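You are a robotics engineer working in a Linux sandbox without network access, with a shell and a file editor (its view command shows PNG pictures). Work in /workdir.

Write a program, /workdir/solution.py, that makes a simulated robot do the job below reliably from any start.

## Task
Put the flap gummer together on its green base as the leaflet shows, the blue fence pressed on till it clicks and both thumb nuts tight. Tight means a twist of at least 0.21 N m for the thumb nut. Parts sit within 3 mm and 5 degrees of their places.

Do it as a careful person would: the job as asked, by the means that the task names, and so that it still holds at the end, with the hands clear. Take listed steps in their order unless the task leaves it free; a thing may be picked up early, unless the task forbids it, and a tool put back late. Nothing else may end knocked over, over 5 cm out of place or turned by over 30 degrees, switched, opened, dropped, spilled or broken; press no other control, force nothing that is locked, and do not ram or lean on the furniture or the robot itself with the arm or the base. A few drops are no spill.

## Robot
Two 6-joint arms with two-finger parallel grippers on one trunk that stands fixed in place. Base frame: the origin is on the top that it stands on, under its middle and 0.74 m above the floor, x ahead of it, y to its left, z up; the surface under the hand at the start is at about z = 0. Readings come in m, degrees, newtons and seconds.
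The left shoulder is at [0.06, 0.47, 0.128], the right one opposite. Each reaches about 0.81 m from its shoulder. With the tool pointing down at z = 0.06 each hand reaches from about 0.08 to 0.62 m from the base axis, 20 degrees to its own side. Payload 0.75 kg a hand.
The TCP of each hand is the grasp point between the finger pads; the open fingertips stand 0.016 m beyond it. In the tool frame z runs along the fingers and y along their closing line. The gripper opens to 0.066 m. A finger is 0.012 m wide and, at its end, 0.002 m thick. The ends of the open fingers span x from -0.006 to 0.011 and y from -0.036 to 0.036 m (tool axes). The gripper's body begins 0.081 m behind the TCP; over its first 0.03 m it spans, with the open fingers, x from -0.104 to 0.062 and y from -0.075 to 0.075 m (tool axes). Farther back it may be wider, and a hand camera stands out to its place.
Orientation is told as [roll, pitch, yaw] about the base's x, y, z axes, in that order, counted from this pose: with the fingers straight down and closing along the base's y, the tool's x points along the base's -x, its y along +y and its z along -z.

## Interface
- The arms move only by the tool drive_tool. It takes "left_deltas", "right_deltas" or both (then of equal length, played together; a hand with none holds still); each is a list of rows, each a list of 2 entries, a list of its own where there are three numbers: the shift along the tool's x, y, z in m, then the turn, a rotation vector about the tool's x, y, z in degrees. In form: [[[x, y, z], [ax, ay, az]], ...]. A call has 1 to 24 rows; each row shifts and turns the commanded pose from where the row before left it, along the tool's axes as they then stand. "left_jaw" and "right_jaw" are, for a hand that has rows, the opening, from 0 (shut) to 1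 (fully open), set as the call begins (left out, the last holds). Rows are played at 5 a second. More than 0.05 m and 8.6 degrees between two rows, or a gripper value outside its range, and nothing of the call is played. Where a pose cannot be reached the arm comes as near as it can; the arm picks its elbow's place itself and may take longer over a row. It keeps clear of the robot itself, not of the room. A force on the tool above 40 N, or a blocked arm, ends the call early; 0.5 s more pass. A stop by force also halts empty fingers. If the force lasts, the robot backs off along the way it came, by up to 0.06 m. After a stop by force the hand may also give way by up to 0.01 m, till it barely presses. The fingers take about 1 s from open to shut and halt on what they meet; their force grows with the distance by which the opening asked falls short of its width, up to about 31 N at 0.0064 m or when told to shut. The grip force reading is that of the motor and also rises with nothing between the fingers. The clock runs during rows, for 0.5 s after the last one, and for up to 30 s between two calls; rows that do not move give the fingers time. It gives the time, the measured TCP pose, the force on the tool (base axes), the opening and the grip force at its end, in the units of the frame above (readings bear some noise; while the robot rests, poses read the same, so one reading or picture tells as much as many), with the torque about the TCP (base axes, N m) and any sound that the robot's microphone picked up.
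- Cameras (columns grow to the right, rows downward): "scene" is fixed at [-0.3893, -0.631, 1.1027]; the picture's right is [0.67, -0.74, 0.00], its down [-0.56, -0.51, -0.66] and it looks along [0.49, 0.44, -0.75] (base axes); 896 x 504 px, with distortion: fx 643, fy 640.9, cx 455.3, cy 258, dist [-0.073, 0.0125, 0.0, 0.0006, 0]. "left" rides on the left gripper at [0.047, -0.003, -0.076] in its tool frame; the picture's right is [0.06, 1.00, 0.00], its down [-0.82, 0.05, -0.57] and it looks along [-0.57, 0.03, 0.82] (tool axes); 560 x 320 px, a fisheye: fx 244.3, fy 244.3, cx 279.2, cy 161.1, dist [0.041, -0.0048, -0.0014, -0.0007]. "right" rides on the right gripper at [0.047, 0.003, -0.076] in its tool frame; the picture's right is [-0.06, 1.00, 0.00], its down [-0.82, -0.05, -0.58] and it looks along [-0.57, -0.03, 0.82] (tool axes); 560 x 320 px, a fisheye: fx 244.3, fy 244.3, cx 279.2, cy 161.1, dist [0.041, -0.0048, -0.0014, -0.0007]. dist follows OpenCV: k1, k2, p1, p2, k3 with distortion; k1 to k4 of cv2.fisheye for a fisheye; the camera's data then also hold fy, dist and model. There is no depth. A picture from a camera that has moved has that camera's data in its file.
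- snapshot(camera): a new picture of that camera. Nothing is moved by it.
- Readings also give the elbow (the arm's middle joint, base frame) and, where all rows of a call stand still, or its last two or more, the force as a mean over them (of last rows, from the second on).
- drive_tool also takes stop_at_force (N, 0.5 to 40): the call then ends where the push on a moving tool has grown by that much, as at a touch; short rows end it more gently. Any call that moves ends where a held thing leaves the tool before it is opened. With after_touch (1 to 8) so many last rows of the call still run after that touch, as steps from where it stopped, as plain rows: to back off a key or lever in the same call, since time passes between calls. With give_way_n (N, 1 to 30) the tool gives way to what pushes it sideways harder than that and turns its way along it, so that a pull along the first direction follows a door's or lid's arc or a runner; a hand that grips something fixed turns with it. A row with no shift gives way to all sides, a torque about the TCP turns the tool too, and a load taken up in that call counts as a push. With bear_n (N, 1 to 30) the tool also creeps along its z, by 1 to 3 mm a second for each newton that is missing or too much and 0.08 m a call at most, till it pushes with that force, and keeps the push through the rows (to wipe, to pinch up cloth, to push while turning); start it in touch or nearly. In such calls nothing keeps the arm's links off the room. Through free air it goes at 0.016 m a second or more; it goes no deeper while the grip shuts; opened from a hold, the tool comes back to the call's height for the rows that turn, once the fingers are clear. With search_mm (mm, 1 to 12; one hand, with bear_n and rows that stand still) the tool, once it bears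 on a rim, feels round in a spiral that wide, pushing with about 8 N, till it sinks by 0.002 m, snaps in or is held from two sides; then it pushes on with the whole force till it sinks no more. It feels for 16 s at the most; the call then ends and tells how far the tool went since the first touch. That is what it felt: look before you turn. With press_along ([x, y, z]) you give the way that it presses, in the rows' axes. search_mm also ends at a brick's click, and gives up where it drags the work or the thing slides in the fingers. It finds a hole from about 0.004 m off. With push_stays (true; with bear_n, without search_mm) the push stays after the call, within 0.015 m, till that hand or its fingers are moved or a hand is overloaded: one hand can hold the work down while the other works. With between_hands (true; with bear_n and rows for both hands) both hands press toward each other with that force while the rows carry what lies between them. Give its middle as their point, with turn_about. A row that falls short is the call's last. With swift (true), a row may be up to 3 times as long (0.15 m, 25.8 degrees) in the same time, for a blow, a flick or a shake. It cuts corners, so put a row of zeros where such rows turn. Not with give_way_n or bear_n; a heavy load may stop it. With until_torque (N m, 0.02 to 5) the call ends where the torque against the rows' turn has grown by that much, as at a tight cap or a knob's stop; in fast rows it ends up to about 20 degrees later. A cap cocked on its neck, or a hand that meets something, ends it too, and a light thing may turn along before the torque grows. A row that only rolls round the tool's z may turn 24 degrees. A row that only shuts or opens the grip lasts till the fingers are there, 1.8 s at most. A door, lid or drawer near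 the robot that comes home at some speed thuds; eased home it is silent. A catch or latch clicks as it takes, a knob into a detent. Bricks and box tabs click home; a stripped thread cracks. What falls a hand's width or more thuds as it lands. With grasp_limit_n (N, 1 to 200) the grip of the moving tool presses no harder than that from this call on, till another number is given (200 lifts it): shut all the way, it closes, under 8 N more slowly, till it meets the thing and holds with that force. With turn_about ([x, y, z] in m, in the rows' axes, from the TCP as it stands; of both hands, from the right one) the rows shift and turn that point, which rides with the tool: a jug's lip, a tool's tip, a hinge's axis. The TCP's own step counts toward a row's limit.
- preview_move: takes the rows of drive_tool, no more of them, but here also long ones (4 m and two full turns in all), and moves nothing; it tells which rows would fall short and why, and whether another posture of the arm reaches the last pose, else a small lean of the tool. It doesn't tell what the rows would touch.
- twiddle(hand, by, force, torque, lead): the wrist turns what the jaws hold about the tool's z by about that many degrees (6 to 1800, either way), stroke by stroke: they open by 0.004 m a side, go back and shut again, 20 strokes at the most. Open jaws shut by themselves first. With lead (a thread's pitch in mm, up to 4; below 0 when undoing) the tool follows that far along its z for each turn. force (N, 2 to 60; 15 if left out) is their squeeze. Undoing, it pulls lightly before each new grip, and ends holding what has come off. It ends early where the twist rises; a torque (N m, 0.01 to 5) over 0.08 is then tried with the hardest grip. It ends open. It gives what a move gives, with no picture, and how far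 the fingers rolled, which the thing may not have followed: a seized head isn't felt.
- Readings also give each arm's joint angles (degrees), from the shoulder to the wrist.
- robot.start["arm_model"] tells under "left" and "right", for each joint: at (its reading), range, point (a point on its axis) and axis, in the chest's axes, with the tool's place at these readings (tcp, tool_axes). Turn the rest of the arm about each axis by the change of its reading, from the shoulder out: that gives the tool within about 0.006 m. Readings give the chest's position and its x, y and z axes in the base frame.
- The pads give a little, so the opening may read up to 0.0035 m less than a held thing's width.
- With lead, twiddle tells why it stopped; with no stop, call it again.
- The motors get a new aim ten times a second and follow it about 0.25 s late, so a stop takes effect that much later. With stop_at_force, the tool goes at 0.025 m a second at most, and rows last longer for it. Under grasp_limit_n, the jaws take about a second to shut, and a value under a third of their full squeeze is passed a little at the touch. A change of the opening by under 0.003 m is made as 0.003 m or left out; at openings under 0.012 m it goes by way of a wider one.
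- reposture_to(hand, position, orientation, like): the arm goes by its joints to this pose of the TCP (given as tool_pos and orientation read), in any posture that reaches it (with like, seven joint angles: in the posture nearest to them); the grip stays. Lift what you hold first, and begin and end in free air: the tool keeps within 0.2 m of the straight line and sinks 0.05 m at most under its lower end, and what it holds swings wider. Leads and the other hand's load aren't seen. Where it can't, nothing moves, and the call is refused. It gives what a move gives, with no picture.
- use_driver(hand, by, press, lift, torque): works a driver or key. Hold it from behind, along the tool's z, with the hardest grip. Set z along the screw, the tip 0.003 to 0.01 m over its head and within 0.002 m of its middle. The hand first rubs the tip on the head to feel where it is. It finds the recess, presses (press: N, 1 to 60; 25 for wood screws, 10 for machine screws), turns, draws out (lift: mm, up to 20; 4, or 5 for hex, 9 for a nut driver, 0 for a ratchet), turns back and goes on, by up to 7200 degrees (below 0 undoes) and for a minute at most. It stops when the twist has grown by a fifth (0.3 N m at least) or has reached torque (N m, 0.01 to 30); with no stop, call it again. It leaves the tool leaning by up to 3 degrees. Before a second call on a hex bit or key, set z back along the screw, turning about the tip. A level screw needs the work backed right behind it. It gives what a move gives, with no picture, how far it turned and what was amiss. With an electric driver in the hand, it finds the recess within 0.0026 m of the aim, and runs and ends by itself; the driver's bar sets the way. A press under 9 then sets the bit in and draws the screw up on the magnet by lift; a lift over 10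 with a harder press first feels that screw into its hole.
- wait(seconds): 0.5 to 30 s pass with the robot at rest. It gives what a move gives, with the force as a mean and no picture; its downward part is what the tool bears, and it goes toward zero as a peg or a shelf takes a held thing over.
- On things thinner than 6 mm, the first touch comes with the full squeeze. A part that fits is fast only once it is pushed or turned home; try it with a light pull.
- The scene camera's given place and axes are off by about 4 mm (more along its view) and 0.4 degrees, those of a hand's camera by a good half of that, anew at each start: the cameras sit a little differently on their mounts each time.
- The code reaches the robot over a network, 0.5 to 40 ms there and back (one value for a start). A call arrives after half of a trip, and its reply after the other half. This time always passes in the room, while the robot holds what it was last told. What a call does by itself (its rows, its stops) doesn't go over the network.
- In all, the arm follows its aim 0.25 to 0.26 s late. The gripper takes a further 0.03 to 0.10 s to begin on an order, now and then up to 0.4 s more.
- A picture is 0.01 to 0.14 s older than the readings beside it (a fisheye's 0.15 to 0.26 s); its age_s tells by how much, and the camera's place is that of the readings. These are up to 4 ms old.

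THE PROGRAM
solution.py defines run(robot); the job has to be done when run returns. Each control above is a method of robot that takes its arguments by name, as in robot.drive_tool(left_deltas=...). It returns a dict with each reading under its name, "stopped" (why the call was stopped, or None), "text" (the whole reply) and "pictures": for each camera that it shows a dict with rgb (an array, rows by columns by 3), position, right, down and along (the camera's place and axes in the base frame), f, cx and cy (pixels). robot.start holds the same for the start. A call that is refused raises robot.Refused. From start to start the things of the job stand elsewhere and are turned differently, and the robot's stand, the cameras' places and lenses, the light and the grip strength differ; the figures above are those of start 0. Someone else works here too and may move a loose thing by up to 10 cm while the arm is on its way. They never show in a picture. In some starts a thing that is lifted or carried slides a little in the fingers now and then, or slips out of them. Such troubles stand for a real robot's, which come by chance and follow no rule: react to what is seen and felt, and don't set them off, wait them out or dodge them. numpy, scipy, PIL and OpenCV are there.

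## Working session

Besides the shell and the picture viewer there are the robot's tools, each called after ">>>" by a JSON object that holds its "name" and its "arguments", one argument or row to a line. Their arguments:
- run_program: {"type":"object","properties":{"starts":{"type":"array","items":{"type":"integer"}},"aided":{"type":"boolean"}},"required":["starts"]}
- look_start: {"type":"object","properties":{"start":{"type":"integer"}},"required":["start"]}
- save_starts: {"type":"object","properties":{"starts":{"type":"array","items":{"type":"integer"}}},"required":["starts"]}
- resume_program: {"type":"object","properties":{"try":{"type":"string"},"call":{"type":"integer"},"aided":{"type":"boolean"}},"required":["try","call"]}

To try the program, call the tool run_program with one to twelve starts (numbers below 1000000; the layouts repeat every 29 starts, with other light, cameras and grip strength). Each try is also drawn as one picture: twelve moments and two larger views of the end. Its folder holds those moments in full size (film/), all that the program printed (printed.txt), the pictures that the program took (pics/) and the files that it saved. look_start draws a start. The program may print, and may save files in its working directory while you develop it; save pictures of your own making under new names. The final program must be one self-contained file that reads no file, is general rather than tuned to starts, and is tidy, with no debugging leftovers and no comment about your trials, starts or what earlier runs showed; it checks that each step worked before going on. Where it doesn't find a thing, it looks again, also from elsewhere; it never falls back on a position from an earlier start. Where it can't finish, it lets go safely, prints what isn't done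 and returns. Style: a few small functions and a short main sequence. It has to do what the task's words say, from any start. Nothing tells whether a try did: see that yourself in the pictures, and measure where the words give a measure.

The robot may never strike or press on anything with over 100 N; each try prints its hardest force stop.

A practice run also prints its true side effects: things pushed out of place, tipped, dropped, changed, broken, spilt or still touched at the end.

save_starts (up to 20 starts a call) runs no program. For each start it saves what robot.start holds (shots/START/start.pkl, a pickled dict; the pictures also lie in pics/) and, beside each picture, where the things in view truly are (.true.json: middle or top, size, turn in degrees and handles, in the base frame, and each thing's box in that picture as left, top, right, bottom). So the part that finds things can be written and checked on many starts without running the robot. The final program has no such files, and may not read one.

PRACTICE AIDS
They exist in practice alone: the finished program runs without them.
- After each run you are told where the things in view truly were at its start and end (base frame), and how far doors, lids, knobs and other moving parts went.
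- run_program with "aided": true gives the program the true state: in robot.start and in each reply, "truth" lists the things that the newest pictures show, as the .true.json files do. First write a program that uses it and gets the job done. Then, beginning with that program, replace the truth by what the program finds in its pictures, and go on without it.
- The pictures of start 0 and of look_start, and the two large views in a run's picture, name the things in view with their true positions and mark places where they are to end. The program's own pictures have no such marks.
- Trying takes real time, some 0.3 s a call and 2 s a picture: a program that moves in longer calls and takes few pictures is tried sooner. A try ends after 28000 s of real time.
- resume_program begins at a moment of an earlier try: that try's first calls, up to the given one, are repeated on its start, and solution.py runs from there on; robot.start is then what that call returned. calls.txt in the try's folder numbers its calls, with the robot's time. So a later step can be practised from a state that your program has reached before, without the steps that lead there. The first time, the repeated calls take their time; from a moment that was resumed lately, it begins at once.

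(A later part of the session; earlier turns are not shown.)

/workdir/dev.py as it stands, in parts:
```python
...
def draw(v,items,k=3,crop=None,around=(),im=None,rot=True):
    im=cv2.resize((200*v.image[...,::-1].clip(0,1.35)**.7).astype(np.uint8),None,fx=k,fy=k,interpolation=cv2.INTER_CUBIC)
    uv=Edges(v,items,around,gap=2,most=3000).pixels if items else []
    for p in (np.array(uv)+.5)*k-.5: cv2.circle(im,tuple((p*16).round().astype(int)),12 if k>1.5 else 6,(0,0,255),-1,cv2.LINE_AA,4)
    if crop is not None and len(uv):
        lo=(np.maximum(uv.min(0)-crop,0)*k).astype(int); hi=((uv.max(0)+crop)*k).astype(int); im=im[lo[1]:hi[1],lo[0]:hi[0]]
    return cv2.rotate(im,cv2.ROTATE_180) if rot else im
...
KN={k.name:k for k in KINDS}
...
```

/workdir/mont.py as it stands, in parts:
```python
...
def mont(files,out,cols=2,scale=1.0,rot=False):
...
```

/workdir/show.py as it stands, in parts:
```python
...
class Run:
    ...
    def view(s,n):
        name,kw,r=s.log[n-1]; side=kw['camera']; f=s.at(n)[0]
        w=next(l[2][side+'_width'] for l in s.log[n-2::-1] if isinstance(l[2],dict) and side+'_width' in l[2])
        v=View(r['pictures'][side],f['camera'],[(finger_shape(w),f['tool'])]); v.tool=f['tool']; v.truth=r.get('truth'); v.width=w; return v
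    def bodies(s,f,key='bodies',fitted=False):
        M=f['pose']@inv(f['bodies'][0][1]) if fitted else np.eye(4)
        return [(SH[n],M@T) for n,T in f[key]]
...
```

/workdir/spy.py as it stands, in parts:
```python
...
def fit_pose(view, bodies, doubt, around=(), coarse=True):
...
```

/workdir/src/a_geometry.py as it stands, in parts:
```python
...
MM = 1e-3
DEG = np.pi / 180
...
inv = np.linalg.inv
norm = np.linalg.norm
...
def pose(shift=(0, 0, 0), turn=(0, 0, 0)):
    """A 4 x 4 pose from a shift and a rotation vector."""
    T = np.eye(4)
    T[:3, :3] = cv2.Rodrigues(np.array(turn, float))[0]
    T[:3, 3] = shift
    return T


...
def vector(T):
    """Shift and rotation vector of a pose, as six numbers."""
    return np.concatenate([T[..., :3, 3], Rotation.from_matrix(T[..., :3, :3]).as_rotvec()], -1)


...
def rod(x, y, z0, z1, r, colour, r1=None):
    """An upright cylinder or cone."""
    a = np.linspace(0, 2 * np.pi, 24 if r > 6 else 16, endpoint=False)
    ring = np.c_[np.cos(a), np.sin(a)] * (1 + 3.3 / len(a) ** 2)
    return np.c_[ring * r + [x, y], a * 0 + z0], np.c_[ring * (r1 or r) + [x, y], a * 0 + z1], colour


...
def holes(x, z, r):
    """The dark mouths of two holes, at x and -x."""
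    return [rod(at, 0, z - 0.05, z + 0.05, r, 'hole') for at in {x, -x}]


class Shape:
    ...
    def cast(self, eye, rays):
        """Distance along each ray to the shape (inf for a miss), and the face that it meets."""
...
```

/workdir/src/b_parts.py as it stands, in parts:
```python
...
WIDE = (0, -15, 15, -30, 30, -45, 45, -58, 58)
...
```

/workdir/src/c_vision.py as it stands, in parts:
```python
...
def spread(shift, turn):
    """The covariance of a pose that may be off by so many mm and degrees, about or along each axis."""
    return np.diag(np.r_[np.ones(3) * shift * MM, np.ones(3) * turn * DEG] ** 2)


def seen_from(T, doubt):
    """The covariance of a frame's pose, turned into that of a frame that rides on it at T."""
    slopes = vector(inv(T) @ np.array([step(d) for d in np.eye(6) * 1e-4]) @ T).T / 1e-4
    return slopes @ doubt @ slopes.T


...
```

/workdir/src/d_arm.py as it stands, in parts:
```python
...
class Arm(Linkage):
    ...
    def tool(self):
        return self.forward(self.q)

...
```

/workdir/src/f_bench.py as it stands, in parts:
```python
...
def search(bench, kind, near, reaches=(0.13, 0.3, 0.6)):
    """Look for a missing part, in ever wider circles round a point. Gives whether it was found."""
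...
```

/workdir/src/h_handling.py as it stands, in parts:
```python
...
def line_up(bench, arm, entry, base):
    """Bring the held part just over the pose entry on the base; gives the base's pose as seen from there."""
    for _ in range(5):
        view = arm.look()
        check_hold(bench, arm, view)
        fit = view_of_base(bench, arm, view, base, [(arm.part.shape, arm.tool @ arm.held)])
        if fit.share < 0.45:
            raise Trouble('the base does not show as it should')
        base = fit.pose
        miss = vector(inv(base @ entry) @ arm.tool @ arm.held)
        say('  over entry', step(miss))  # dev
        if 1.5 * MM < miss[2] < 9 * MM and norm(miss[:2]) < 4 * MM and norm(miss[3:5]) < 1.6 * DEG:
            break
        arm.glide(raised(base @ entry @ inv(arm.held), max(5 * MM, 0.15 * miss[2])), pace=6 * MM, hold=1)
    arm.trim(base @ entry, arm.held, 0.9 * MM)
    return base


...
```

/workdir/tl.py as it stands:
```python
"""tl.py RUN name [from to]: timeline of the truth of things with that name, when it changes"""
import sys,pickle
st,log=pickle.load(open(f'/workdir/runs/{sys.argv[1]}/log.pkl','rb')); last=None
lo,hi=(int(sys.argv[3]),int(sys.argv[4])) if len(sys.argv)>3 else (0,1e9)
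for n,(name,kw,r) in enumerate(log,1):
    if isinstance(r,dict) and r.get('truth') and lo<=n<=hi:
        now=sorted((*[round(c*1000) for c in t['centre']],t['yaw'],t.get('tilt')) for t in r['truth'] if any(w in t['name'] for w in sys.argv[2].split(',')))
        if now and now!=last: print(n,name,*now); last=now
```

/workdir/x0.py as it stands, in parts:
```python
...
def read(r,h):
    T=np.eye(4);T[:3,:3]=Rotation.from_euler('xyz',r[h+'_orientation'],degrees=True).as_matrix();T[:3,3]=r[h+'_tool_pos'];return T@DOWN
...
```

```bash
cd /workdir && cat > ins.py <<'E'
"""ins.py RUN...: one line for each insertion"""
import sys,re,glob
for pat in sys.argv[1:]:
  for d in sorted(glob.glob(f'/workdir/runs/{pat}*')):
    print('==',d.split('/')[-1]); cur=''
    for l in open(d+'/printed.txt'):
        l=l.rstrip(); w=l.split()
        if not w: continue
        v=re.search(r'\[([-\d. ]+)\| ([-\d. ]+)\]',l); v=[float(x) for x in (v[1]+v[2]).split()] if v else None
        F=re.search(r'F \[.*?, .*?, (.*?)\]',l)
        if 'MOVE' in l:
            if cur: print(cur)
            cur=f"{w[0]} {w[3][:4] if w[2] in('bearing','paste','paper','tie','thumb') else w[2][:4]} {w[4][0]} {w[6]} {w[7]}"
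        elif 'WIDE' in l: cur+=' WIDE'
        elif 'over entry' in l: cur+=' ^'
        elif 'relay' in cur and 'lowered' in l: cur=re.sub(r' v\S*$','',cur)+f' v{v[2]}'
        elif 'dipped' in l: cur+=f' d({v[0]},{v[1]})'
        elif 'lowered' in l: cur=re.sub(r' v\S*$','',cur)+f' v{v[2]}'
        elif ' bear ' in l: cur+=' S' if 'search' in l.split('F [')[0] else ' b'+w[2]
        elif 'caught' in l: cur+=f' c({v[0]},{v[1]},{v[2]})'
        elif 'heard' in l and '!!' in l: cur+=' <'+re.search(r"'heard': '(.*?)'",l)[1][:12]+'>'
        elif 'check' in l and v: cur+=' | '+' '.join(w[2:])
        elif 'twist' in l: cur+=' '+' '.join(w[1:])
        elif not w[0].isdigit() and not l.startswith('  ') or w[0]=='cpu': cur+='\n   *** '+l.strip()[:110]
    print(cur)
E
python ins.py 017
```

```text
== 017_start1
64 pan l -2.0 seat ^ ^ ^ d(-1.0,-1.0) v4.9 S c(-2.0,0.4,0.5) | base 0.90 part 1.00 0.80 121 [-0.9 0.4 -0.2 | 0.1 -0.3 0.1]
90 bloc l -1.7 seat ^ ^ d(-0.4,0.5) v0.7 | base 0.88 part 0.86 0.79 93 [-1.5 -0.5 -0.5 | -0.2 1.5 0.2]
123 bloc r -3.0 seat ^ ^ d(0.1,2.2) v115.1 S c(-0.4,0.9,85.1) v-0.5 | base 0.85 part 0.78 0.84 82 [0.9 0.4 -0.3 | 0.1 -0.2 0.3]
160 gumm l -2.0 seat ^ ^ ^ d(-0.9,-1.1) v4.5 S c(-4.2,-0.8,-0.4) v-0.2 | base 0.78 part 0.86 0.93 44 [-1.0 -0.6 0.5 | 0.0 0.4 -0.9]
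192 feed l -0.0 seat ^ ^ d(-0.5,-0.5) v-0.6 | base 0.83 part 0.78 0.58 191 [0.1 0.1 -0.8 | -0.1 -0.0 -0.2]
217 deli l -0.0 seat ^ ^ d(0.7,0.1) v-0.4 | base 0.86 part 0.99 0.94 242 [-0.5 -0.5 0.2 | 0.1 0.4 -0.3]
244 fenc r -4.1 relay v-1.7
265 fenc l -0.6 seat
   *** the paper fence is not where it was
273 fenc r -11.2 relay v-5.6
296 fenc l -1.0 seat ^ ^ d(-1.0,0.5) v-1.6 <snap> b8 | base 0.86 part 0.85 0.95 133 [0.4 -0.1 -0.0 | -0.1 -0.4 -0.2]
321 bloc l -4.2 seat ^ ^ d(0.2,-0.3) v2.5 c(-0.1,0.9,3.1) v2.6 c(-0.2,0.9,2.8) v2.7 c(-0.3,0.8,2.7) c(-0.3,0.9,0.6) v0.5 | base 0.78 part 0.72 0.63 97 [-0.7 0.1 0.4 | 0.0 0.1 -0.4]
362 bloc r -3.0 seat ^ ^ d(0.2,0.2) v0.5 | base 0.91 part 0.79 0.89 95 [0.4 0.4 0.1 | -0.2 -0.8 0.0]
394 rubb l -0.4 seat ^ ^ d(0.1,0.2) v0.6 | base 0.79 part 0.66 0.91 123 [-0.4 -0.3 0.3 | 0.9 -0.0 -0.7]
419 cap l -1.1 seat ^ ^ d(0.0,0.3) v41.6 S c(-1.7,0.3,-0.9) v-1.3 | base 0.86 part 0.71 0.87 95 [-0.5 -0.9 -1.4 | 0.3 0.2 -0.6]
447 cap r -4.2 seat ^ ^ d(-0.9,-1.0) v0.6 | base 0.87 part 0.85 0.92 119 [0.1 -0.8 -0.9 | 0.4 -1.1 -0.8]
481 bar l -0.0 seat ^ ^ d(0.2,-0.2) v5.5 S c(0.6,-0.4,-0.3) v-0.5 | base 0.83 part 0.99 0.88 184 [-0.3 -0.3 -0.8 | -0.2 -0.6 0.3]
508 nut r -3.8 relay v0.6
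528 nut l -0.3 seat ^ ^ d(0.1,0.1) v-4.6 | base 0.85 part 0.86 0.84 143 [-0.7 0.1 4.1 | 0.7 3.4 -1.3]
560 nut r -4.7 relay
   *** the right arm stopped: stopped in row 15 (right hand): the held thing left the tool; the commanded pose is now
578 nut l -0.2 seat ^ ^ d(-0.6,-0.7) v5.7 S
   *** the left arm does not reach
   *** Traceback (most recent call last):
   *** <run_path>.Trouble: the left arm does not reach
   *** During handling of the above exception, another exception occurred:
   *** Traceback (most recent call last):
   *** <run_path>.Trouble: the left arm does not reach
   *** cpu 84 calls 604
== 017_start12
64 pan l -2.3 seat ^ ^ ^ d(0.1,0.2) v2.0 c(-2.1,-1.9,5.2) c(-0.7,0.4,3.9) v1.9 | base 0.83 part 1.00 0.94 112 [-2.8 0.3 2.9 | -0.1 0.9 -0.1]
97 bloc r -7.3 relay v-0.6
115 bloc l -4.0 seat ^ ^ d(1.1,-0.8) v1.6 c(1.4,1.2,1.9) v1.7 | base 0.86 part 0.69 0.83 67 [0.3 -0.7 1.5 | 0.1 -0.0 -0.4]
152 bloc r -1.7 seat ^ ^ d(-0.0,0.3) v113.9 S c(-2.6,0.6,92.7) v92.5 c(-2.2,1.1,94.7) v92.2 S c(-0.1,1.9,68.0) v-2.5 | base 0.87 part 0.75 0.82 78 [0.8 0.5 0.2 | 0.0 -0.3 0.3]
195 gumm l -1.1 seat ^ ^ ^ ^ ^ d(0.0,0.4) v-0.3 | base 0.49 part 0.11 0.11 16 [2.3 0.5 -0.3 | -0.0 -0.1 -0.6]
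226 feed l -0.0 seat
   *** the feed board is not where it was <thud>
235 feed l -0.1 seat
   *** the feed board is not where it was
246 feed l -0.0 seat
   *** the feed board is not where it was
254 feed l -0.0 seat
   *** the feed board is not where it was
   *** Traceback (most recent call last):
   *** <run_path>.Trouble: the feed board would not go to its place
   *** cpu 50 calls 260
== 017_start22
63 pan l -17.8 relay v-1.4
83 pan l -2.0 seat ^ ^ ^ d(0.2,-0.4) v0.3 | base 0.90 part 1.00 0.85 122 [0.1 -0.7 0.6 | 0.1 0.0 -0.0]
108 bloc l -1.7 seat
   *** the left arm stopped: stopped in row 7 (left hand): the held thing left the tool; the commanded pose is now th
123 bloc l -1.7 seat ^ ^ d(-0.5,-0.0) v94.6 S c(1.5,-1.2,73.9) v0.4 | base 0.86 part 0.81 0.76 94 [-1.1 -0.7 0.1 | 0.2 1.9 -0.5]
164 bloc r -5.0 relay v0.6
186 bloc l -1.7 seat ^ ^ d(-0.5,-0.5) v94.7 S c(0.5,-0.7,66.0) v0.1 | base 0.79 part 0.81 0.78 94 [-0.9 -0.4 0.1 | -0.1 1.7 -0.1]
223 gumm l -1.0 seat ^ ^ ^ d(-0.0,0.3) v3.9 S c(-0.7,-0.6,-0.9) v-1.0 | base 0.46 part 0.22 0.04 30 [0.5 -1.8 -0.1 | -0.1 0.1 -10.7]
251 feed l -0.0 seat <thud>
   *** the left arm stopped: stopped in row 7 (left hand): the held thing left the tool; the commanded pose is now th
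269 feed l -12.2 relay v-2.4
288 feed l -0.0 seat ^ ^ d(0.2,0.2) v-1.3 | base 0.84 part 0.91 0.87 259 [-0.9 -0.4 -0.6 | -0.7 0.3 0.2]
313 deli l -1.0 seat ^ ^ d(1.0,-0.1) v0.7 | base 0.89 part 0.99 0.92 227 [-0.9 -1.1 0.9 | 0.2 0.7 -0.1]
335 fenc r -3.6 relay v-0.3
354 fenc l -0.2 seat ^ ^ d(-0.7,0.4) v-2.6 <snap> b8 | base 0.57 part 0.92 0.88 143 [-0.1 -0.3 0.7 | -0.1 0.8 -0.3]
379 bloc l -3.1 seat ^ ^ d(0.2,-0.0) v58.7 S c(0.4,-0.0,2.1) v2.3 c(-0.1,0.1,7.0) v2.3 c(-0.4,0.3,2.7) v2.2 | base 0.83 part 0.94 0.43 110 [0.8 0.2 4.2 | -1.0 0.6 -0.1]
418 bloc l -4.4 seat ^ ^ d(0.5,0.1) v58.2 S c(1.3,1.0,0.5) v-0.2 | base 0.77 part 0.64 0.72 78 [-0.2 0.5 2.2 | -0.5 -0.2 0.3]
445 rubb l -0.0 seat ^ ^ d(-1.1,-0.4) v5.6 S c(1.8,1.0,1.4) v1.3 | base 0.70 part 0.40 0.93 103 [1.3 0.3 1.4 | 1.0 -0.9 0.2]
471 cap l -2.3 seat ^ WIDE ^ ^ d(0.0,-0.8) S c(-2.5,1.9,32.8) v30.6 c(-2.4,0.5,33.1) v30.2 S c(-1.8,-0.1,24.7) v24.3 c(-1.8,0.4,24.7) v23.9 S c(-1.8,0.7,23.8) WIDE ^ ^ d(0.9,-0.9) v26.1 S c(1.5,-0.8,20.2) c(1.6,-0.2,20.2) S c(1.5,0.4,20.6) c(1.6,0.8,20.4) S c(1.7,1.4,20.7) ^ ^ d(0.6,0.6) v20.2 S c(1.5,-0.6,20.2) c(1.5,-0.8,20.1) S c(1.3,0.5,20.4) c(1.3,1.2,20.3) S c(1.3,0.6,3.1)
   *** the bearing cap does not go onto its guides v3.8
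548 cap l -1.0 seat ^ ^ d(-0.1,0.2) v41.0 S c(-2.0,-0.6,2.3) v2.7 c(-1.5,-0.9,7.7) v2.4 c(-1.5,-0.5,3.6) v2.6 c(-1.6,-0.4,4.5) v2.5 | base 0.81 part 0.66 0.83 91 [-1.2 0.7 0.4 | -0.8 1.2 -0.3]
586 cap r -5.2 relay v0.8
613 cap l -1.0 seat ^ ^ d(0.1,-0.3) v21.5 S c(-0.0,0.3,-0.6) v-0.4 | base 0.62 part 0.81 0.86 113 [-0.5 0.5 -0.9 | -0.1 0.1 0.2]
641 bar l -0.0 seat ^ ^ d(1.0,0.6) v2.0 c(0.2,-0.3,3.0) v2.8 c(0.2,0.2,1.9) v0.5 | base 0.79 part 0.97 0.89 182 [-1.0 0.1 1.6 | 0.4 -1.4 0.1]
672 nut r -3.3 relay v2.6
692 nut l -0.0 seat ^ ^ d(0.6,-0.1) v-4.8 | base 0.71 part 0.79 0.89 140 [0.1 0.1 4.7 | -1.7 -3.3 -1.2]
723 nut l -11.4 relay WIDE WIDE v-1.1
743 nut l -0.0 seat ^ ^ d(-0.3,-0.2) v-4.2 | base 0.75 part 0.90 0.89 160 [-0.4 0.3 5.8 | 1.4 4.3 1.9]
   *** cpu 110 calls 782
== 017_start6
65 pan l -2.0 seat ^ ^ ^ d(1.0,0.9) v0.2 | base 0.85 part 1.00 0.86 116 [-0.8 0.1 0.3 | 0.0 -0.3 0.1]
89 bloc l -1.7 seat ^ ^ d(-0.1,-0.4) v-0.0 | base 0.89 part 0.83 0.76 100 [-0.4 -0.4 0.3 | 0.1 1.1 -0.1]
121 bloc r -1.7 seat ^ ^ ^ d(0.6,1.1) v0.1 | base 0.86 part 0.77 0.82 96 [-0.7 0.2 0.0 | 0.0 0.7 0.4]
156 gumm l -1.7 seat ^ ^ d(-0.5,-0.2) v0.1 | base 0.52 part 0.22 0.05 33 [1.6 -2.0 1.9 | -0.1 -1.4 -12.6]
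183 feed l -0.0 seat ^ ^ d(-1.6,0.2) v-0.1 | base 0.85 part 0.74 0.69 183 [1.1 -0.5 1.5 | -0.3 -2.4 -0.4]
206 rubb l -3.4 relay v-2.3
224 deli l -0.0 seat ^ ^ d(-0.6,-0.2) v0.0 | base 0.84 part 1.00 0.95 245 [-1.0 -0.2 0.6 | 0.3 0.3 0.0]
245 fenc r -5.0 relay v-2.4
265 fenc l -0.7 seat ^ ^ d(-0.8,0.6) v-1.8 <snap> b8 | base 0.62 part 0.87 0.87 139 [-0.1 -0.3 0.6 | -0.2 0.6 -0.5]
293 bloc l -3.3 seat ^ ^ d(1.2,-0.8) v2.4 c(0.3,0.6,2.4) v0.3 | base 0.89 part 0.96 0.51 108 [0.9 0.4 1.7 | -0.1 -0.3 0.3]
328 bloc l -10.1 relay
   *** the bearing block is not where it was
339 bloc l -10.3 relay v-0.2
358 bloc r -0.9 seat ^ ^ d(0.0,-0.7) v0.3 | base 0.84 part 0.87 0.56 110 [0.0 -0.2 0.7 | -0.0 -0.3 -0.0]
392 rubb l -0.0 seat ^ ^ d(-0.8,-0.3) v1.0 | base 0.78 part 0.53 0.92 111 [-1.1 -1.3 0.8 | -1.2 0.2 0.6]
419 cap r -4.5 relay v-1.2
440 cap l -1.0 seat ^ ^ d(0.9,-0.6) v22.6 S c(0.2,0.5,0.8) v0.6 | base 0.77 part 0.48 0.92 53 [0.3 -0.2 0.8 | 0.1 0.1 -0.6]
466 cap r -3.4 seat ^ ^ d(0.1,0.1) v22.1 S c(-0.8,0.5,1.0) v2.1 c(0.1,1.1,11.3) v2.1 | base 0.81 part 0.78 0.88 111 [-0.0 -0.2 0.4 | 0.5 0.5 -0.5]
504 bar l -0.0 seat ^ ^ d(0.3,0.2) v26.8 S c(-2.3,-1.2,5.6) v0.4 | base 0.87 part 0.99 0.94 179 [0.3 -0.9 0.6 | 0.7 0.6 0.0]
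534 nut l -5.0 relay v0.2
553 nut l -0.0 seat ^ ^ d(1.1,0.3) v-4.1
   *** the left arm does not reach
   *** Traceback (most recent call last):
   *** <run_path>.Trouble: the left arm does not reach
   *** During handling of the above exception, another exception occurred:
   *** Traceback (most recent call last):
   *** <run_path>.Trouble: the left arm does not reach
   *** cpu 94 calls 586
```

```bash
cd /workdir && cat > seg.sh <<'E'
#!/bin/sh
awk -v a=$2 -v b=$3 '($1+0>=a && $1+0<=b) || ($1+0==0 && p) {print; p=1; next} {p=0}' /workdir/runs/$1/printed.txt | grep -v "${4:-trim\|follow\|!!\| bear \|  base }" | sed "s/{'stopped': 'stopped in row [0-9]* ([a-z]* hand): \([^;]*\);.*/\1/; s/{.*since the first touch/{/" | cut -c1-170
E
chmod +x seg.sh; ./seg.sh 017_start22 471 548; python tl.py 017_start22 cap 484 545 | cut -c1-100 | head -50
```

```text
 471   check base 0.70 part 0.40 0.93 103 [1.3 0.3 1.4 | 1.0 -0.9 0.2]
 471 MOVE bearing cap left score -2.3 seat grip [18.0 0.0 19.6 | 0.0 6.0 0.0] from [447.7 119.8 -2.9 | 0.0 0.0 148.9] to [308.9 219.0 85.0 | 0.0 0.0 0.2]
 480    grasp miss [0.0 0.4 -0.1 | 0.0 0.0 -0.2]
 481    width 16.7 [-0.1 0.0 -1.6 | 0.0 -0.2 0.0]
 483    held 0.62 108 [0.1 0.1 -0.7 | -0.0 -3.4 0.1]
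 485    held 0.37 67 [0.9 0.0 -1.7 | -0.0 -3.1 0.1]
 485   over entry [1.2 -0.5 27.6 | -0.1 0.1 -0.3]
 487    held 0.28 53 [1.0 0.0 -1.9 | 0.0 -3.1 0.0]
 487    held WIDE 0.49 107 [0.8 -0.0 -4.1 | 0.0 6.8 -0.1]
 487   over entry [-1.9 -0.7 11.7 | -0.1 10.0 0.3]
 489    held 0.28 60 [0.9 0.1 -4.2 | 0.0 6.4 0.1]
 489   over entry [1.0 0.6 7.5 | -0.6 -0.2 -0.7]
 491   dipped [0.0 -0.8 1.9 | -0.2 0.9 -0.1] F [-5.7, 4.0, 11.9] 
 492   caught 0 [-2.5 1.9 32.8 | -0.1 0.7 -0.1] F [-0.7, 1.8, -0.1] it sank and bears again, or is held from two sides
 493    lowered 21 [-2.1 0.8 30.6 | -0.3 0.2 0.3] F [-5.8, 5.0, 15.8] 
 495   caught 1 [-2.4 0.5 33.1 | 0.4 0.6 -0.5] F [-3.0, 4.0, 3.2] 
 496    lowered 21 [-2.0 0.2 30.2 | -0.3 0.1 -0.0] F [-6.2, 3.7, 15.9] 
 497   caught 2 [-1.8 -0.1 24.7 | 0.5 0.2 0.9] F [1.1, -0.3, 4.5] it sank and bears again, or is held from two sides
 498    lowered 13 [-1.6 0.1 24.3 | -0.8 -0.2 -0.0] F [-7.0, 4.1, 17.6] 
 500   caught 3 [-1.8 0.4 24.7 | -0.0 0.6 -0.3] F [-2.8, 2.0, 5.9] 
 501    lowered 13 [-1.7 0.4 23.9 | -0.5 -0.5 -0.1] F [-5.9, 5.2, 19.5] 
 502   caught 4 [-1.8 0.7 23.8 | -2.3 -2.0 -0.7] F [4.3, -5.2, 6.7] {': [-0.0004, 0.0008, 0.0002]}
 506    held 0.33 70 [0.5 -0.4 -3.6 | 0.0 6.1 -0.1]
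 506    held WIDE 0.46 96 [-3.5 -0.1 0.4 | 0.0 11.0 -0.4]
 506   over entry [3.4 -0.1 17.5 | 0.5 4.6 0.9]
 508    held 0.45 94 [-3.5 0.2 0.4 | -0.0 11.1 0.2]
 508   over entry [-0.6 -1.9 6.4 | 0.0 -0.3 -0.1]
 512   dipped [0.9 -0.9 -3.5 | 1.4 0.4 -0.3] F [-1.6, 1.8, 2.5] 
 513    lowered 28 [1.1 -0.5 30.6 | -0.3 -0.1 0.1] F [2.3, -3.9, 1.3] 
 514    lowered 16 [1.7 -0.4 26.1 | -0.6 -0.6 0.4] F [-2.6, 3.5, 16.2] 
 515   caught 0 [1.5 -0.8 20.2 | -0.0 -0.8 0.7] F [5.0, -0.1, 8.2] {': [0.0001, -0.0002, -0.0059]}
 517   caught 1 [1.6 -0.2 20.2 | -0.2 -0.4 -0.3] F [0.5, 4.5, 8.7] 
 518   caught 2 [1.5 0.4 20.6 | -0.2 0.7 -2.5] F [-0.8, -0.8, 7.3] {': [0.0002, 0.0, 0.0]}
 520   caught 3 [1.6 0.8 20.4 | 0.2 0.2 1.5] F [-7.7, 3.5, 11.4] 
 521   caught 4 [1.7 1.4 20.7 | 0.5 1.1 -0.5] F [-11.8, 1.5, 7.3] {': [0.0004, -0.0001, 0.0]}
 525    held 0.55 117 [-4.2 0.1 1.3 | -0.0 10.9 -0.2]
 525   over entry [2.0 -1.4 22.5 | 0.0 -0.8 0.8]
 527    held 0.47 104 [-4.0 0.3 1.0 | -0.0 11.2 0.3]
 527   over entry [-0.2 -0.9 4.2 | -0.1 0.3 -0.4]
 529   dipped [0.6 0.6 -7.1 | 1.5 1.3 0.2] F [-0.8, 1.7, -0.1] 
 530    lowered 25 [1.1 -1.0 26.5 | 0.2 -0.1 0.1] F [4.0, -3.4, 0.6] 
 531    lowered 13 [1.6 -0.7 20.2 | -0.3 -0.2 0.3] F [-1.8, 1.1, 14.5] 
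 532   caught 0 [1.5 -0.6 20.2 | 0.1 0.1 -0.3] F [-5.4, 6.6, 9.8] {': [0.0001, -0.0001, 0.0]}
 534   caught 1 [1.5 -0.8 20.1 | 0.5 0.4 0.7] F [-9.6, 10.2, 17.1] 
 535   caught 2 [1.3 0.5 20.4 | 0.1 0.1 1.3] F [-0.4, 0.1, 8.0] {': [-0.0002, 0.0017, 0.0001]}
 537   caught 3 [1.3 1.2 20.3 | 0.5 0.5 -1.1] F [-5.3, 4.9, 14.9] 
 538   caught 4 [1.3 0.6 3.1 | 0.5 1.7 -1.1] F [0.1, 0.8, 0.9] it sank and bears again, or is held from two sides
the bearing cap does not go onto its guides
 543    held 0.60 127 [-3.6 0.1 0.8 | 0.0 10.3 0.1]
 545    lowered -1 [0.1 -0.8 3.8 | -0.0 0.2 -0.2] F [-1.4, -0.7, 8.4] 
 548 MOVE bearing cap left score -1.0 seat grip [13.3 0.0 20.9 | 20.4 0.0 178.8] from [540.5 549.8 5.3 | 0.0 0.0 -11.1] to [308.9 219.0 85.0 | 0.0 0.0 0.2]
484 drive_tool (314, 221, 164, -90.0, 1) (443, -30, 8, 86.0, 0)
486 drive_tool (313, 221, 142, -90.0, 1) (443, -30, 8, 86.0, 0)
488 drive_tool (315, 221, 139, -90.0, 11) (443, -30, 8, 86.0, 0)
490 drive_tool (314, 220, 139, -90.0, 11) (443, -30, 8, 86.0, 0)
491 drive_tool (314, 220, 133, -90.0, 10) (443, -30, 8, 86.0, 0)
492 drive_tool (312, 223, 120, -90.0, 10) (443, -30, 8, 86.0, 0)
493 drive_tool (312, 222, 118, -90.0, 11) (443, -30, 8, 86.0, 0)
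494 drive_tool (312, 221, 122, -90.0, 10) (443, -30, 8, 86.0, 0)
495 drive_tool (312, 221, 121, -90.0, 10) (443, -30, 8, 86.0, 0)
496 drive_tool (312, 221, 118, -90.0, 10) (443, -30, 8, 86.0, 0)
497 drive_tool (312, 221, 113, -89.0, 7) (443, -30, 8, 86.0, 0)
498 drive_tool (312, 221, 113, -90.0, 7) (443, -30, 8, 86.0, 0)
499 drive_tool (312, 221, 114, -90.0, 6) (443, -30, 8, 86.0, 0)
500 drive_tool (312, 221, 113, -90.0, 6) (443, -30, 8, 86.0, 0)
501 drive_tool (312, 221, 113, -90.0, 7) (443, -30, 8, 86.0, 0)
502 drive_tool (312, 222, 113, -91.0, 8) (443, -30, 8, 86.0, 0)
503 drive_tool (310, 224, 150, -89.0, 5) (443, -30, 8, 86.0, 0)
504 reposture_to (314, 221, 153, -89.0, 6) (443, -30, 8, 86.0, 0)
507 drive_tool (310, 220, 142, -90.0, 10) (443, -30, 8, 86.0, 0)
509 drive_tool (310, 222, 142, -90.0, 10) (443, -30, 8, 86.0, 0)
510 drive_tool (310, 223, 142, -90.0, 10) (443, -30, 8, 86.0, 0)
511 drive_tool (311, 221, 143, -90.0, 11) (443, -30, 8, 86.0, 0)
512 drive_tool (312, 221, 132, -90.0, 10) (443, -30, 8, 86.0, 0)
513 drive_tool (312, 221, 123, -90.0, 10) (443, -30, 8, 86.0, 0)
514 drive_tool (312, 221, 118, -90.0, 11) (443, -30, 8, 86.0, 0)
515 drive_tool (312, 221, 113, -89.0, 8) (443, -30, 8, 86.0, 0)
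516 drive_tool (312, 222, 114, -90.0, 7) (443, -30, 8, 86.0, 0)
517 drive_tool (312, 221, 113, -90.0, 7) (443, -30, 8, 86.0, 0)
518 drive_tool (312, 222, 113, -92.0, 6) (443, -30, 8, 86.0, 0)
519 drive_tool (312, 222, 115, -89.0, 7) (443, -30, 8, 86.0, 0)
520 drive_tool (312, 222, 113, -88.0, 7) (443, -30, 8, 86.0, 0)
521 drive_tool (312, 223, 113, -90.0, 6) (443, -30, 8, 86.0, 0)
522 drive_tool (322, 229, 157, -88.0, 7) (443, -30, 8, 86.0, 0)
523 reposture_to (312, 221, 160, -90.0, 7) (443, -30, 8, 86.0, 0)
526 drive_tool (311, 221, 141, -90.0, 6) (443, -30, 8, 86.0, 0)
528 drive_tool (311, 223, 141, -90.0, 7) (443, -30, 8, 86.0, 0)
529 drive_tool (312, 223, 130, -90.0, 6) (443, -30, 8, 86.0, 0)
530 drive_tool (312, 221, 119, -90.0, 7) (443, -30, 8, 86.0, 0)
531 drive_tool (312, 221, 113, -90.0, 7) (443, -30, 8, 86.0, 0)
532 drive_tool (312, 221, 113, -90.0, 6) (443, -30, 8, 86.0, 0)
533 drive_tool (312, 221, 113, -89.0, 7) (443, -30, 8, 86.0, 0)
534 drive_tool (312, 221, 113, -89.0, 6) (443, -30, 8, 86.0, 0)
535 drive_tool (312, 222, 113, -89.0, 6) (443, -30, 8, 86.0, 0)
536 drive_tool (312, 223, 114, -91.0, 6) (443, -30, 8, 86.0, 0)
537 drive_tool (312, 223, 113, -91.0, 6) (443, -30, 8, 86.0, 0)
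538 drive_tool (312, 222, 96, -91.0, 4) (443, -30, 8, 86.0, 0)
539 drive_tool (311, 221, 161, -90.0, 7) (443, -30, 8, 86.0, 0)
540 reposture_to (310, 220, 162, -90.0, 7) (443, -30, 8, 86.0, 0)
541 drive_tool (310, 220, 163, -90.0, 7) (443, -30, 8, 86.0, 0)
542 drive_tool (443, -30, 8, 86.0, 0) (542, 552, 64, -101.0, 5)
```

```bash
cd /workdir && ./seg.sh 017_start22 471 481 xxx; python show.py c 017_start22 478 483 485 487 489 543
```

```text
 471    base 0.70 371 [1.0 -0.6 -0.4 | -0.2 -0.5 0.2]
 471   check base 0.70 part 0.40 0.93 103 [1.3 0.3 1.4 | 1.0 -0.9 0.2]
 471 MOVE bearing cap left score -2.3 seat grip [18.0 0.0 19.6 | 0.0 6.0 0.0] from [447.7 119.8 -2.9 | 0.0 0.0 148.9] to [308.9 219.0 85.0 | 0.0 0.0 0.2]
 474    follow 0.94 0.96 142 [0.4 -1.6 5.0 | -0.0 -0.1 -0.6]
 476    follow 0.86 0.91 165 [0.1 -0.8 -0.2 | -0.0 -0.4 0.1]
 478    follow 0.79 0.81 175 [0.1 -0.1 0.1 | -0.0 -0.5 0.2]
 478       trim [ 0.    0.    0.    0.15 -0.25 -0.21] [ 1.  -0.2 -0.1  0.2]
 480    grasp miss [0.0 0.4 -0.1 | 0.0 0.0 -0.2]
 481    width 16.7 [-0.1 0.0 -1.6 | 0.0 -0.2 0.0]
```

View /workdir/v/a.png

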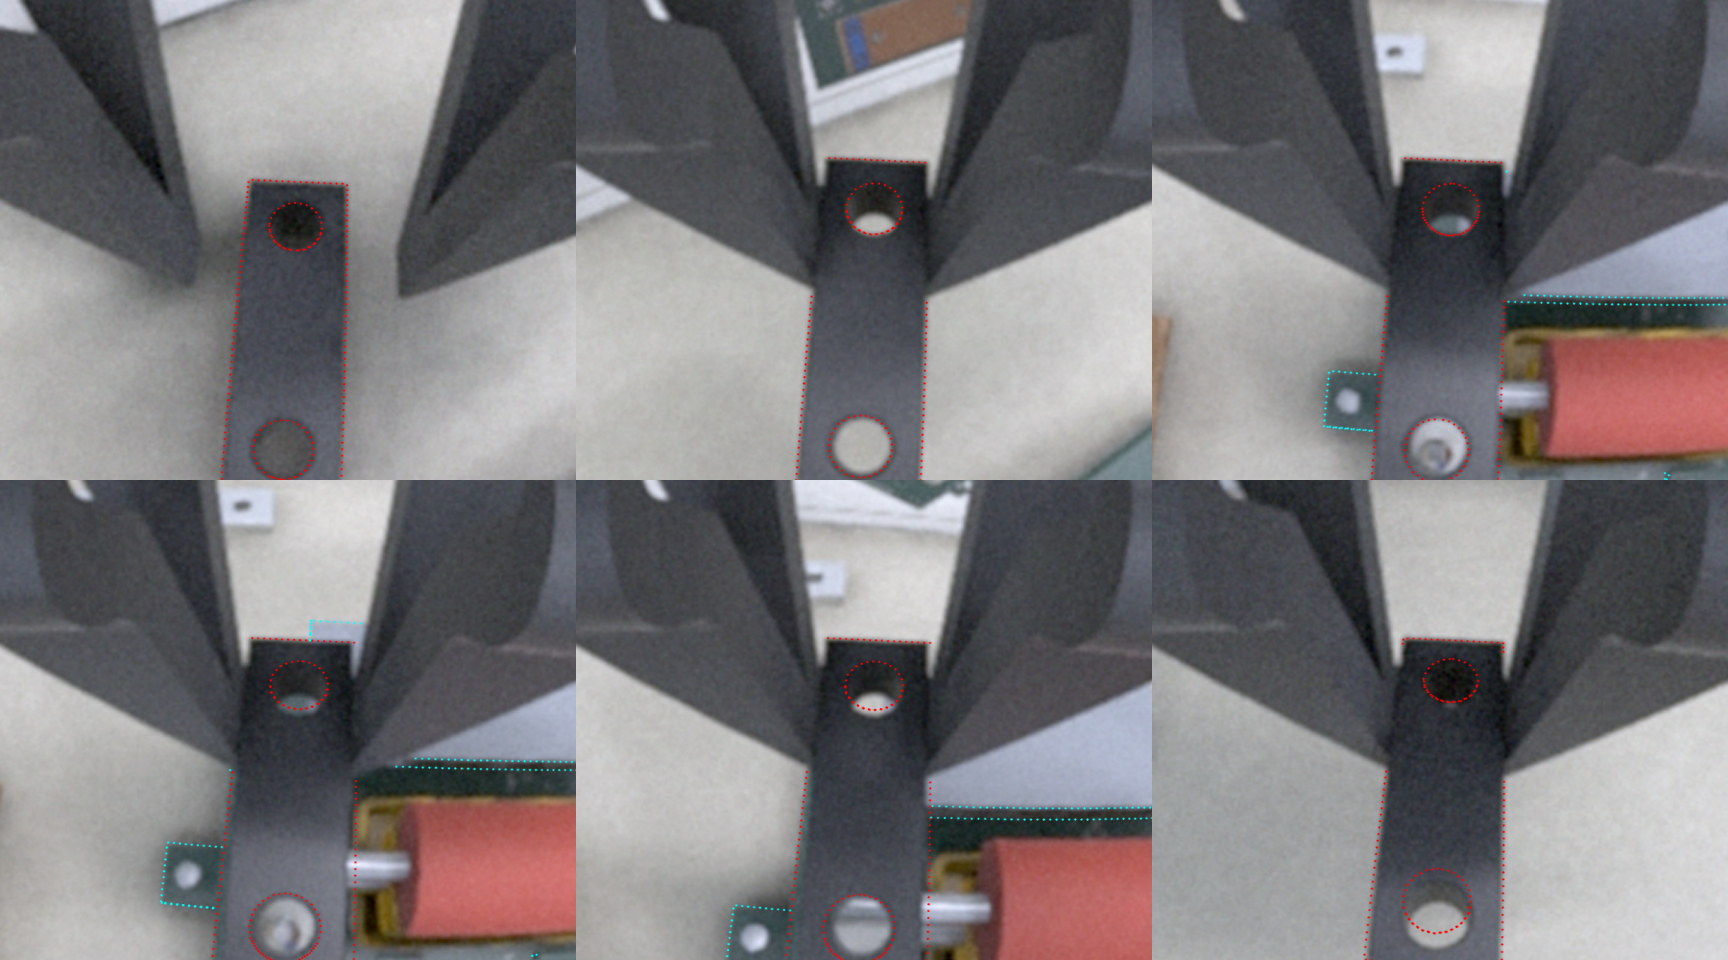

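```bash
cd /workdir && cp -r src src_old4 && cat > ed.py <<'E'
def sub(f,a,b):
    f='/workdir/src/'+[x for x in __import__('os').listdir('/workdir/src') if x.startswith(f)][0] if len(f)==1 else f
    s=open(f).read(); assert s.count(a)==1,(f,a,s.count(a)); open(f,'w').write(s.replace(a,b))
E
cat > heldtest.py <<'E'
"""refits every held picture of some runs in order; compares the part's tilt with the truth"""
from show import *
out={}
for run in sys.argv[1:]:
    R=Run(run); held=None; seen=0
    for f in R.fits:
        if f['who'][1]=='follow': held=None
        if f['who'][0]!='check_hold' or f['n']==seen: continue
        seen=f['n']; v=R.view(f['n']); name=f['bodies'][0][0]; k=KN[name]; doubt=.6
        if held is None: held=inv(v.tool)@f['bodies'][0][1]; doubt=1.5; h0=held
        fit=fit_pose(v,[(k.shape,v.tool@held)],seen_from(held,spread([doubt,.3,doubt],[.3,doubt,.3])),R.bodies(f,'around'),False)
        held=inv(v.tool)@fit.pose
        ts=[t for t in v.truth or [] if t['name']==name]
        if not ts: continue
        t=min(ts,key=lambda t:norm(fit.pose[:3,3]-t['centre']))
        tilt=np.degrees(np.arccos(min(fit.pose[2,2],1))) if not k.rolls else abs(np.degrees(np.arcsin(fit.pose[2,0])))
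        d=vector(held@inv(h0)); m=(held-h0)[:3,3]/MM
        out.setdefault(name,[]).append((fit.share,tilt-t['tilt'] if not k.rolls else 0,d[4]/DEG,m[0],m[2]))
for name,a in out.items():
    a=np.array(a); print('%-15s n %3d share med %.2f min %.2f | tilt err rms %.1f | pitch change %.1f +- %.1f | x %.1f +- %.1f z %.1f +- %.1f'%(name,len(a),np.median(a[:,0]),a[:,0].min(),np.sqrt((a[:,1]**2).mean()),a[:,2].mean(),a[:,2].std(),a[:,3].mean(),a[:,3].std(),a[:,4].mean(),a[:,4].std()))
E
python heldtest.py 017_start{1,6,12,22} 019_start22
python - <<'E'
from ed import sub
sub('a','''def holes(x, z, r):
    """The dark mouths of two holes, at x and -x."""
    return [rod(at, 0, z - 0.05, z + 0.05, r, 'hole') for at in {x, -x}]''','''def holes(x, z, r):
    """Two holes through a part of height z, at x and -x."""
    return [rod(at, 0, -0.05, z + 0.05, r, 'hole') for at in {x, -x}]''')
sub('a','''        self.crease =''','''        self.bores = np.array(self.colours) == 'hole'
        self.crease =''')
sub('a','''    def cast(self, eye, rays):
        """Distance along each ray to the shape (inf for a miss), and the face that it meets."""''','''    def cast(self, eye, rays, pierced):
        """Distance along each ray to the shape (inf for a miss), and the face that it meets. Pierced, its holes are open."""''')
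sub('a','''        depth[near] = enter.min(1)
        face[near] = np.where(self.owner == enter.argmin(1)[:, None], entering, -np.inf).argmax(1)
''','''        first = enter.argmin(1)[:, None]
        out = np.take_along_axis(leave, first, 1)
        wall = np.where((enter < out) & (leave > out), out, np.inf).min(1)
        depth[near] = np.where(self.bores[first[:, 0]] & pierced, wall, enter.min(1))
        face[near] = np.where(self.owner == first, entering, -np.inf).argmax(1)
''')
sub('a','''        return np.flatnonzero((self.crease & front.any(1)) | (front[:, 0] != front[:, 1]))''','''        bore = self.bores[self.owner[self.sides[:, 0]]]
        return np.flatnonzero((self.crease & (front.any(1) | bore)) | ((front[:, 0] != front[:, 1]) & ~bore))''')
sub('c',"rays @ T[:3, :3])","rays @ T[:3, :3], T[2, 3] > 0.02)")
E
python heldtest.py 017_start{1,6,12,22} 019_start22
```

```text
paste pan       n  18 share med 1.00 min 0.82 | tilt err rms 0.7 | pitch change -0.3 +- 0.9 | x -0.2 +- 0.4 z -0.1 +- 0.5
bearing block   n  49 share med 0.68 min 0.31 | tilt err rms 1.3 | pitch change -0.4 +- 0.9 | x 0.0 +- 0.8 z -0.5 +- 0.6
gumming roller  n  17 share med 0.85 min 0.74 | tilt err rms 0.0 | pitch change 1.3 +- 0.5 | x 0.0 +- 0.9 z -2.1 +- 0.5
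feed board      n  12 share med 0.77 min 0.64 | tilt err rms 0.7 | pitch change 0.1 +- 0.3 | x -0.4 +- 0.2 z 0.5 +- 0.3
delivery board  n   9 share med 0.97 min 0.85 | tilt err rms 0.6 | pitch change -0.0 +- 0.3 | x 0.0 +- 0.3 z -0.6 +- 0.5
paper fence     n  17 share med 0.83 min 0.67 | tilt err rms 0.8 | pitch change 0.2 +- 0.6 | x -0.3 +- 0.5 z 0.1 +- 1.3
rubber roller   n  11 share med 0.94 min 0.80 | tilt err rms 0.0 | pitch change 0.2 +- 0.3 | x 0.0 +- 0.1 z -0.4 +- 0.2
bearing cap     n  31 share med 0.70 min 0.28 | tilt err rms 2.5 | pitch change -0.4 +- 1.7 | x -0.3 +- 0.6 z 0.5 +- 0.8
tie bar         n   9 share med 0.87 min 0.81 | tilt err rms 1.1 | pitch change -0.3 +- 0.4 | x -0.6 +- 0.3 z 1.3 +- 1.7
thumb nut       n  34 share med 0.84 min 0.51 | tilt err rms 1.1 | pitch change 0.9 +- 0.6 | x -1.4 +- 1.0 z 3.0 +- 2.1
paste pan       n  18 share med 1.00 min 0.82 | tilt err rms 0.7 | pitch change -0.3 +- 0.9 | x -0.2 +- 0.4 z -0.1 +- 0.5
bearing block   n  49 share med 0.64 min 0.34 | tilt err rms 0.7 | pitch change -0.1 +- 0.7 | x 0.3 +- 0.5 z -0.6 +- 0.6
gumming roller  n  17 share med 0.85 min 0.74 | tilt err rms 0.0 | pitch change 1.3 +- 0.5 | x 0.0 +- 0.9 z -2.1 +- 0.5
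feed board      n  12 share med 0.78 min 0.70 | tilt err rms 0.7 | pitch change 0.1 +- 0.3 | x -0.3 +- 0.2 z 0.5 +- 0.3
delivery board  n   9 share med 0.93 min 0.89 | tilt err rms 0.5 | pitch change 0.0 +- 0.3 | x -0.1 +- 0.3 z -0.5 +- 0.5
paper fence     n  17 share med 0.85 min 0.74 | tilt err rms 0.8 | pitch change -0.2 +- 0.6 | x -0.3 +- 0.4 z 0.2 +- 1.0
rubber roller   n  11 share med 0.94 min 0.81 | tilt err rms 0.0 | pitch change 0.2 +- 0.3 | x 0.0 +- 0.1 z -0.4 +- 0.2
bearing cap     n  31 share med 0.80 min 0.42 | tilt err rms 2.2 | pitch change -0.5 +- 1.7 | x -0.4 +- 0.5 z 0.6 +- 0.8
tie bar         n   9 share med 0.87 min 0.82 | tilt err rms 1.1 | pitch change -0.4 +- 0.3 | x -0.4 +- 0.2 z 1.3 +- 1.8
thumb nut       n  34 share med 0.88 min 0.55 | tilt err rms 1.2 | pitch change 1.1 +- 0.6 | x -1.4 +- 0.9 z 3.1 +- 1.9
```

```bash
cd /workdir && cat > heldshow.py <<'E'
from show import *
res=[]
for run in sys.argv[2:]:
    R=Run(run); held=None; seen=0
    for f in R.fits:
        if f['who'][1]=='follow': held=None
        if f['who'][0]!='check_hold' or f['n']==seen or sys.argv[1] not in f['bodies'][0][0]: continue
        seen=f['n']; v=R.view(f['n']); name=f['bodies'][0][0]; k=KN[name]; doubt=.6
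        if held is None: held=inv(v.tool)@f['bodies'][0][1]; doubt=1.5
        fit=fit_pose(v,[(k.shape,v.tool@held)],seen_from(held,spread([doubt,.3,doubt],[.3,doubt,.3])),R.bodies(f,'around'),False)
        held=inv(v.tool)@fit.pose; res.append((fit.share,run,f['n'],v,k,fit.pose,R.bodies(f,'around')))
res.sort(key=lambda r:r[0]); ims=[]
for sh,run,n,v,k,T,ar in res[:12:2]+res[len(res)//2::8][:2]:
    print(run,n,round(sh,2)); im=draw(v,[(k.shape,T)],2.5,None,ar)[250:800,500:900].copy(); ims.append(im)
mont(ims,'v/a.png',4)
E
python heldshow.py block 017_start{1,6,12,22}
```

```text
017_start1 375 0.34
017_start22 139 0.48
017_start1 134 0.54
017_start6 374 0.55
017_start6 135 0.55
017_start6 370 0.57
017_start6 102 0.64
017_start22 432 0.68
```

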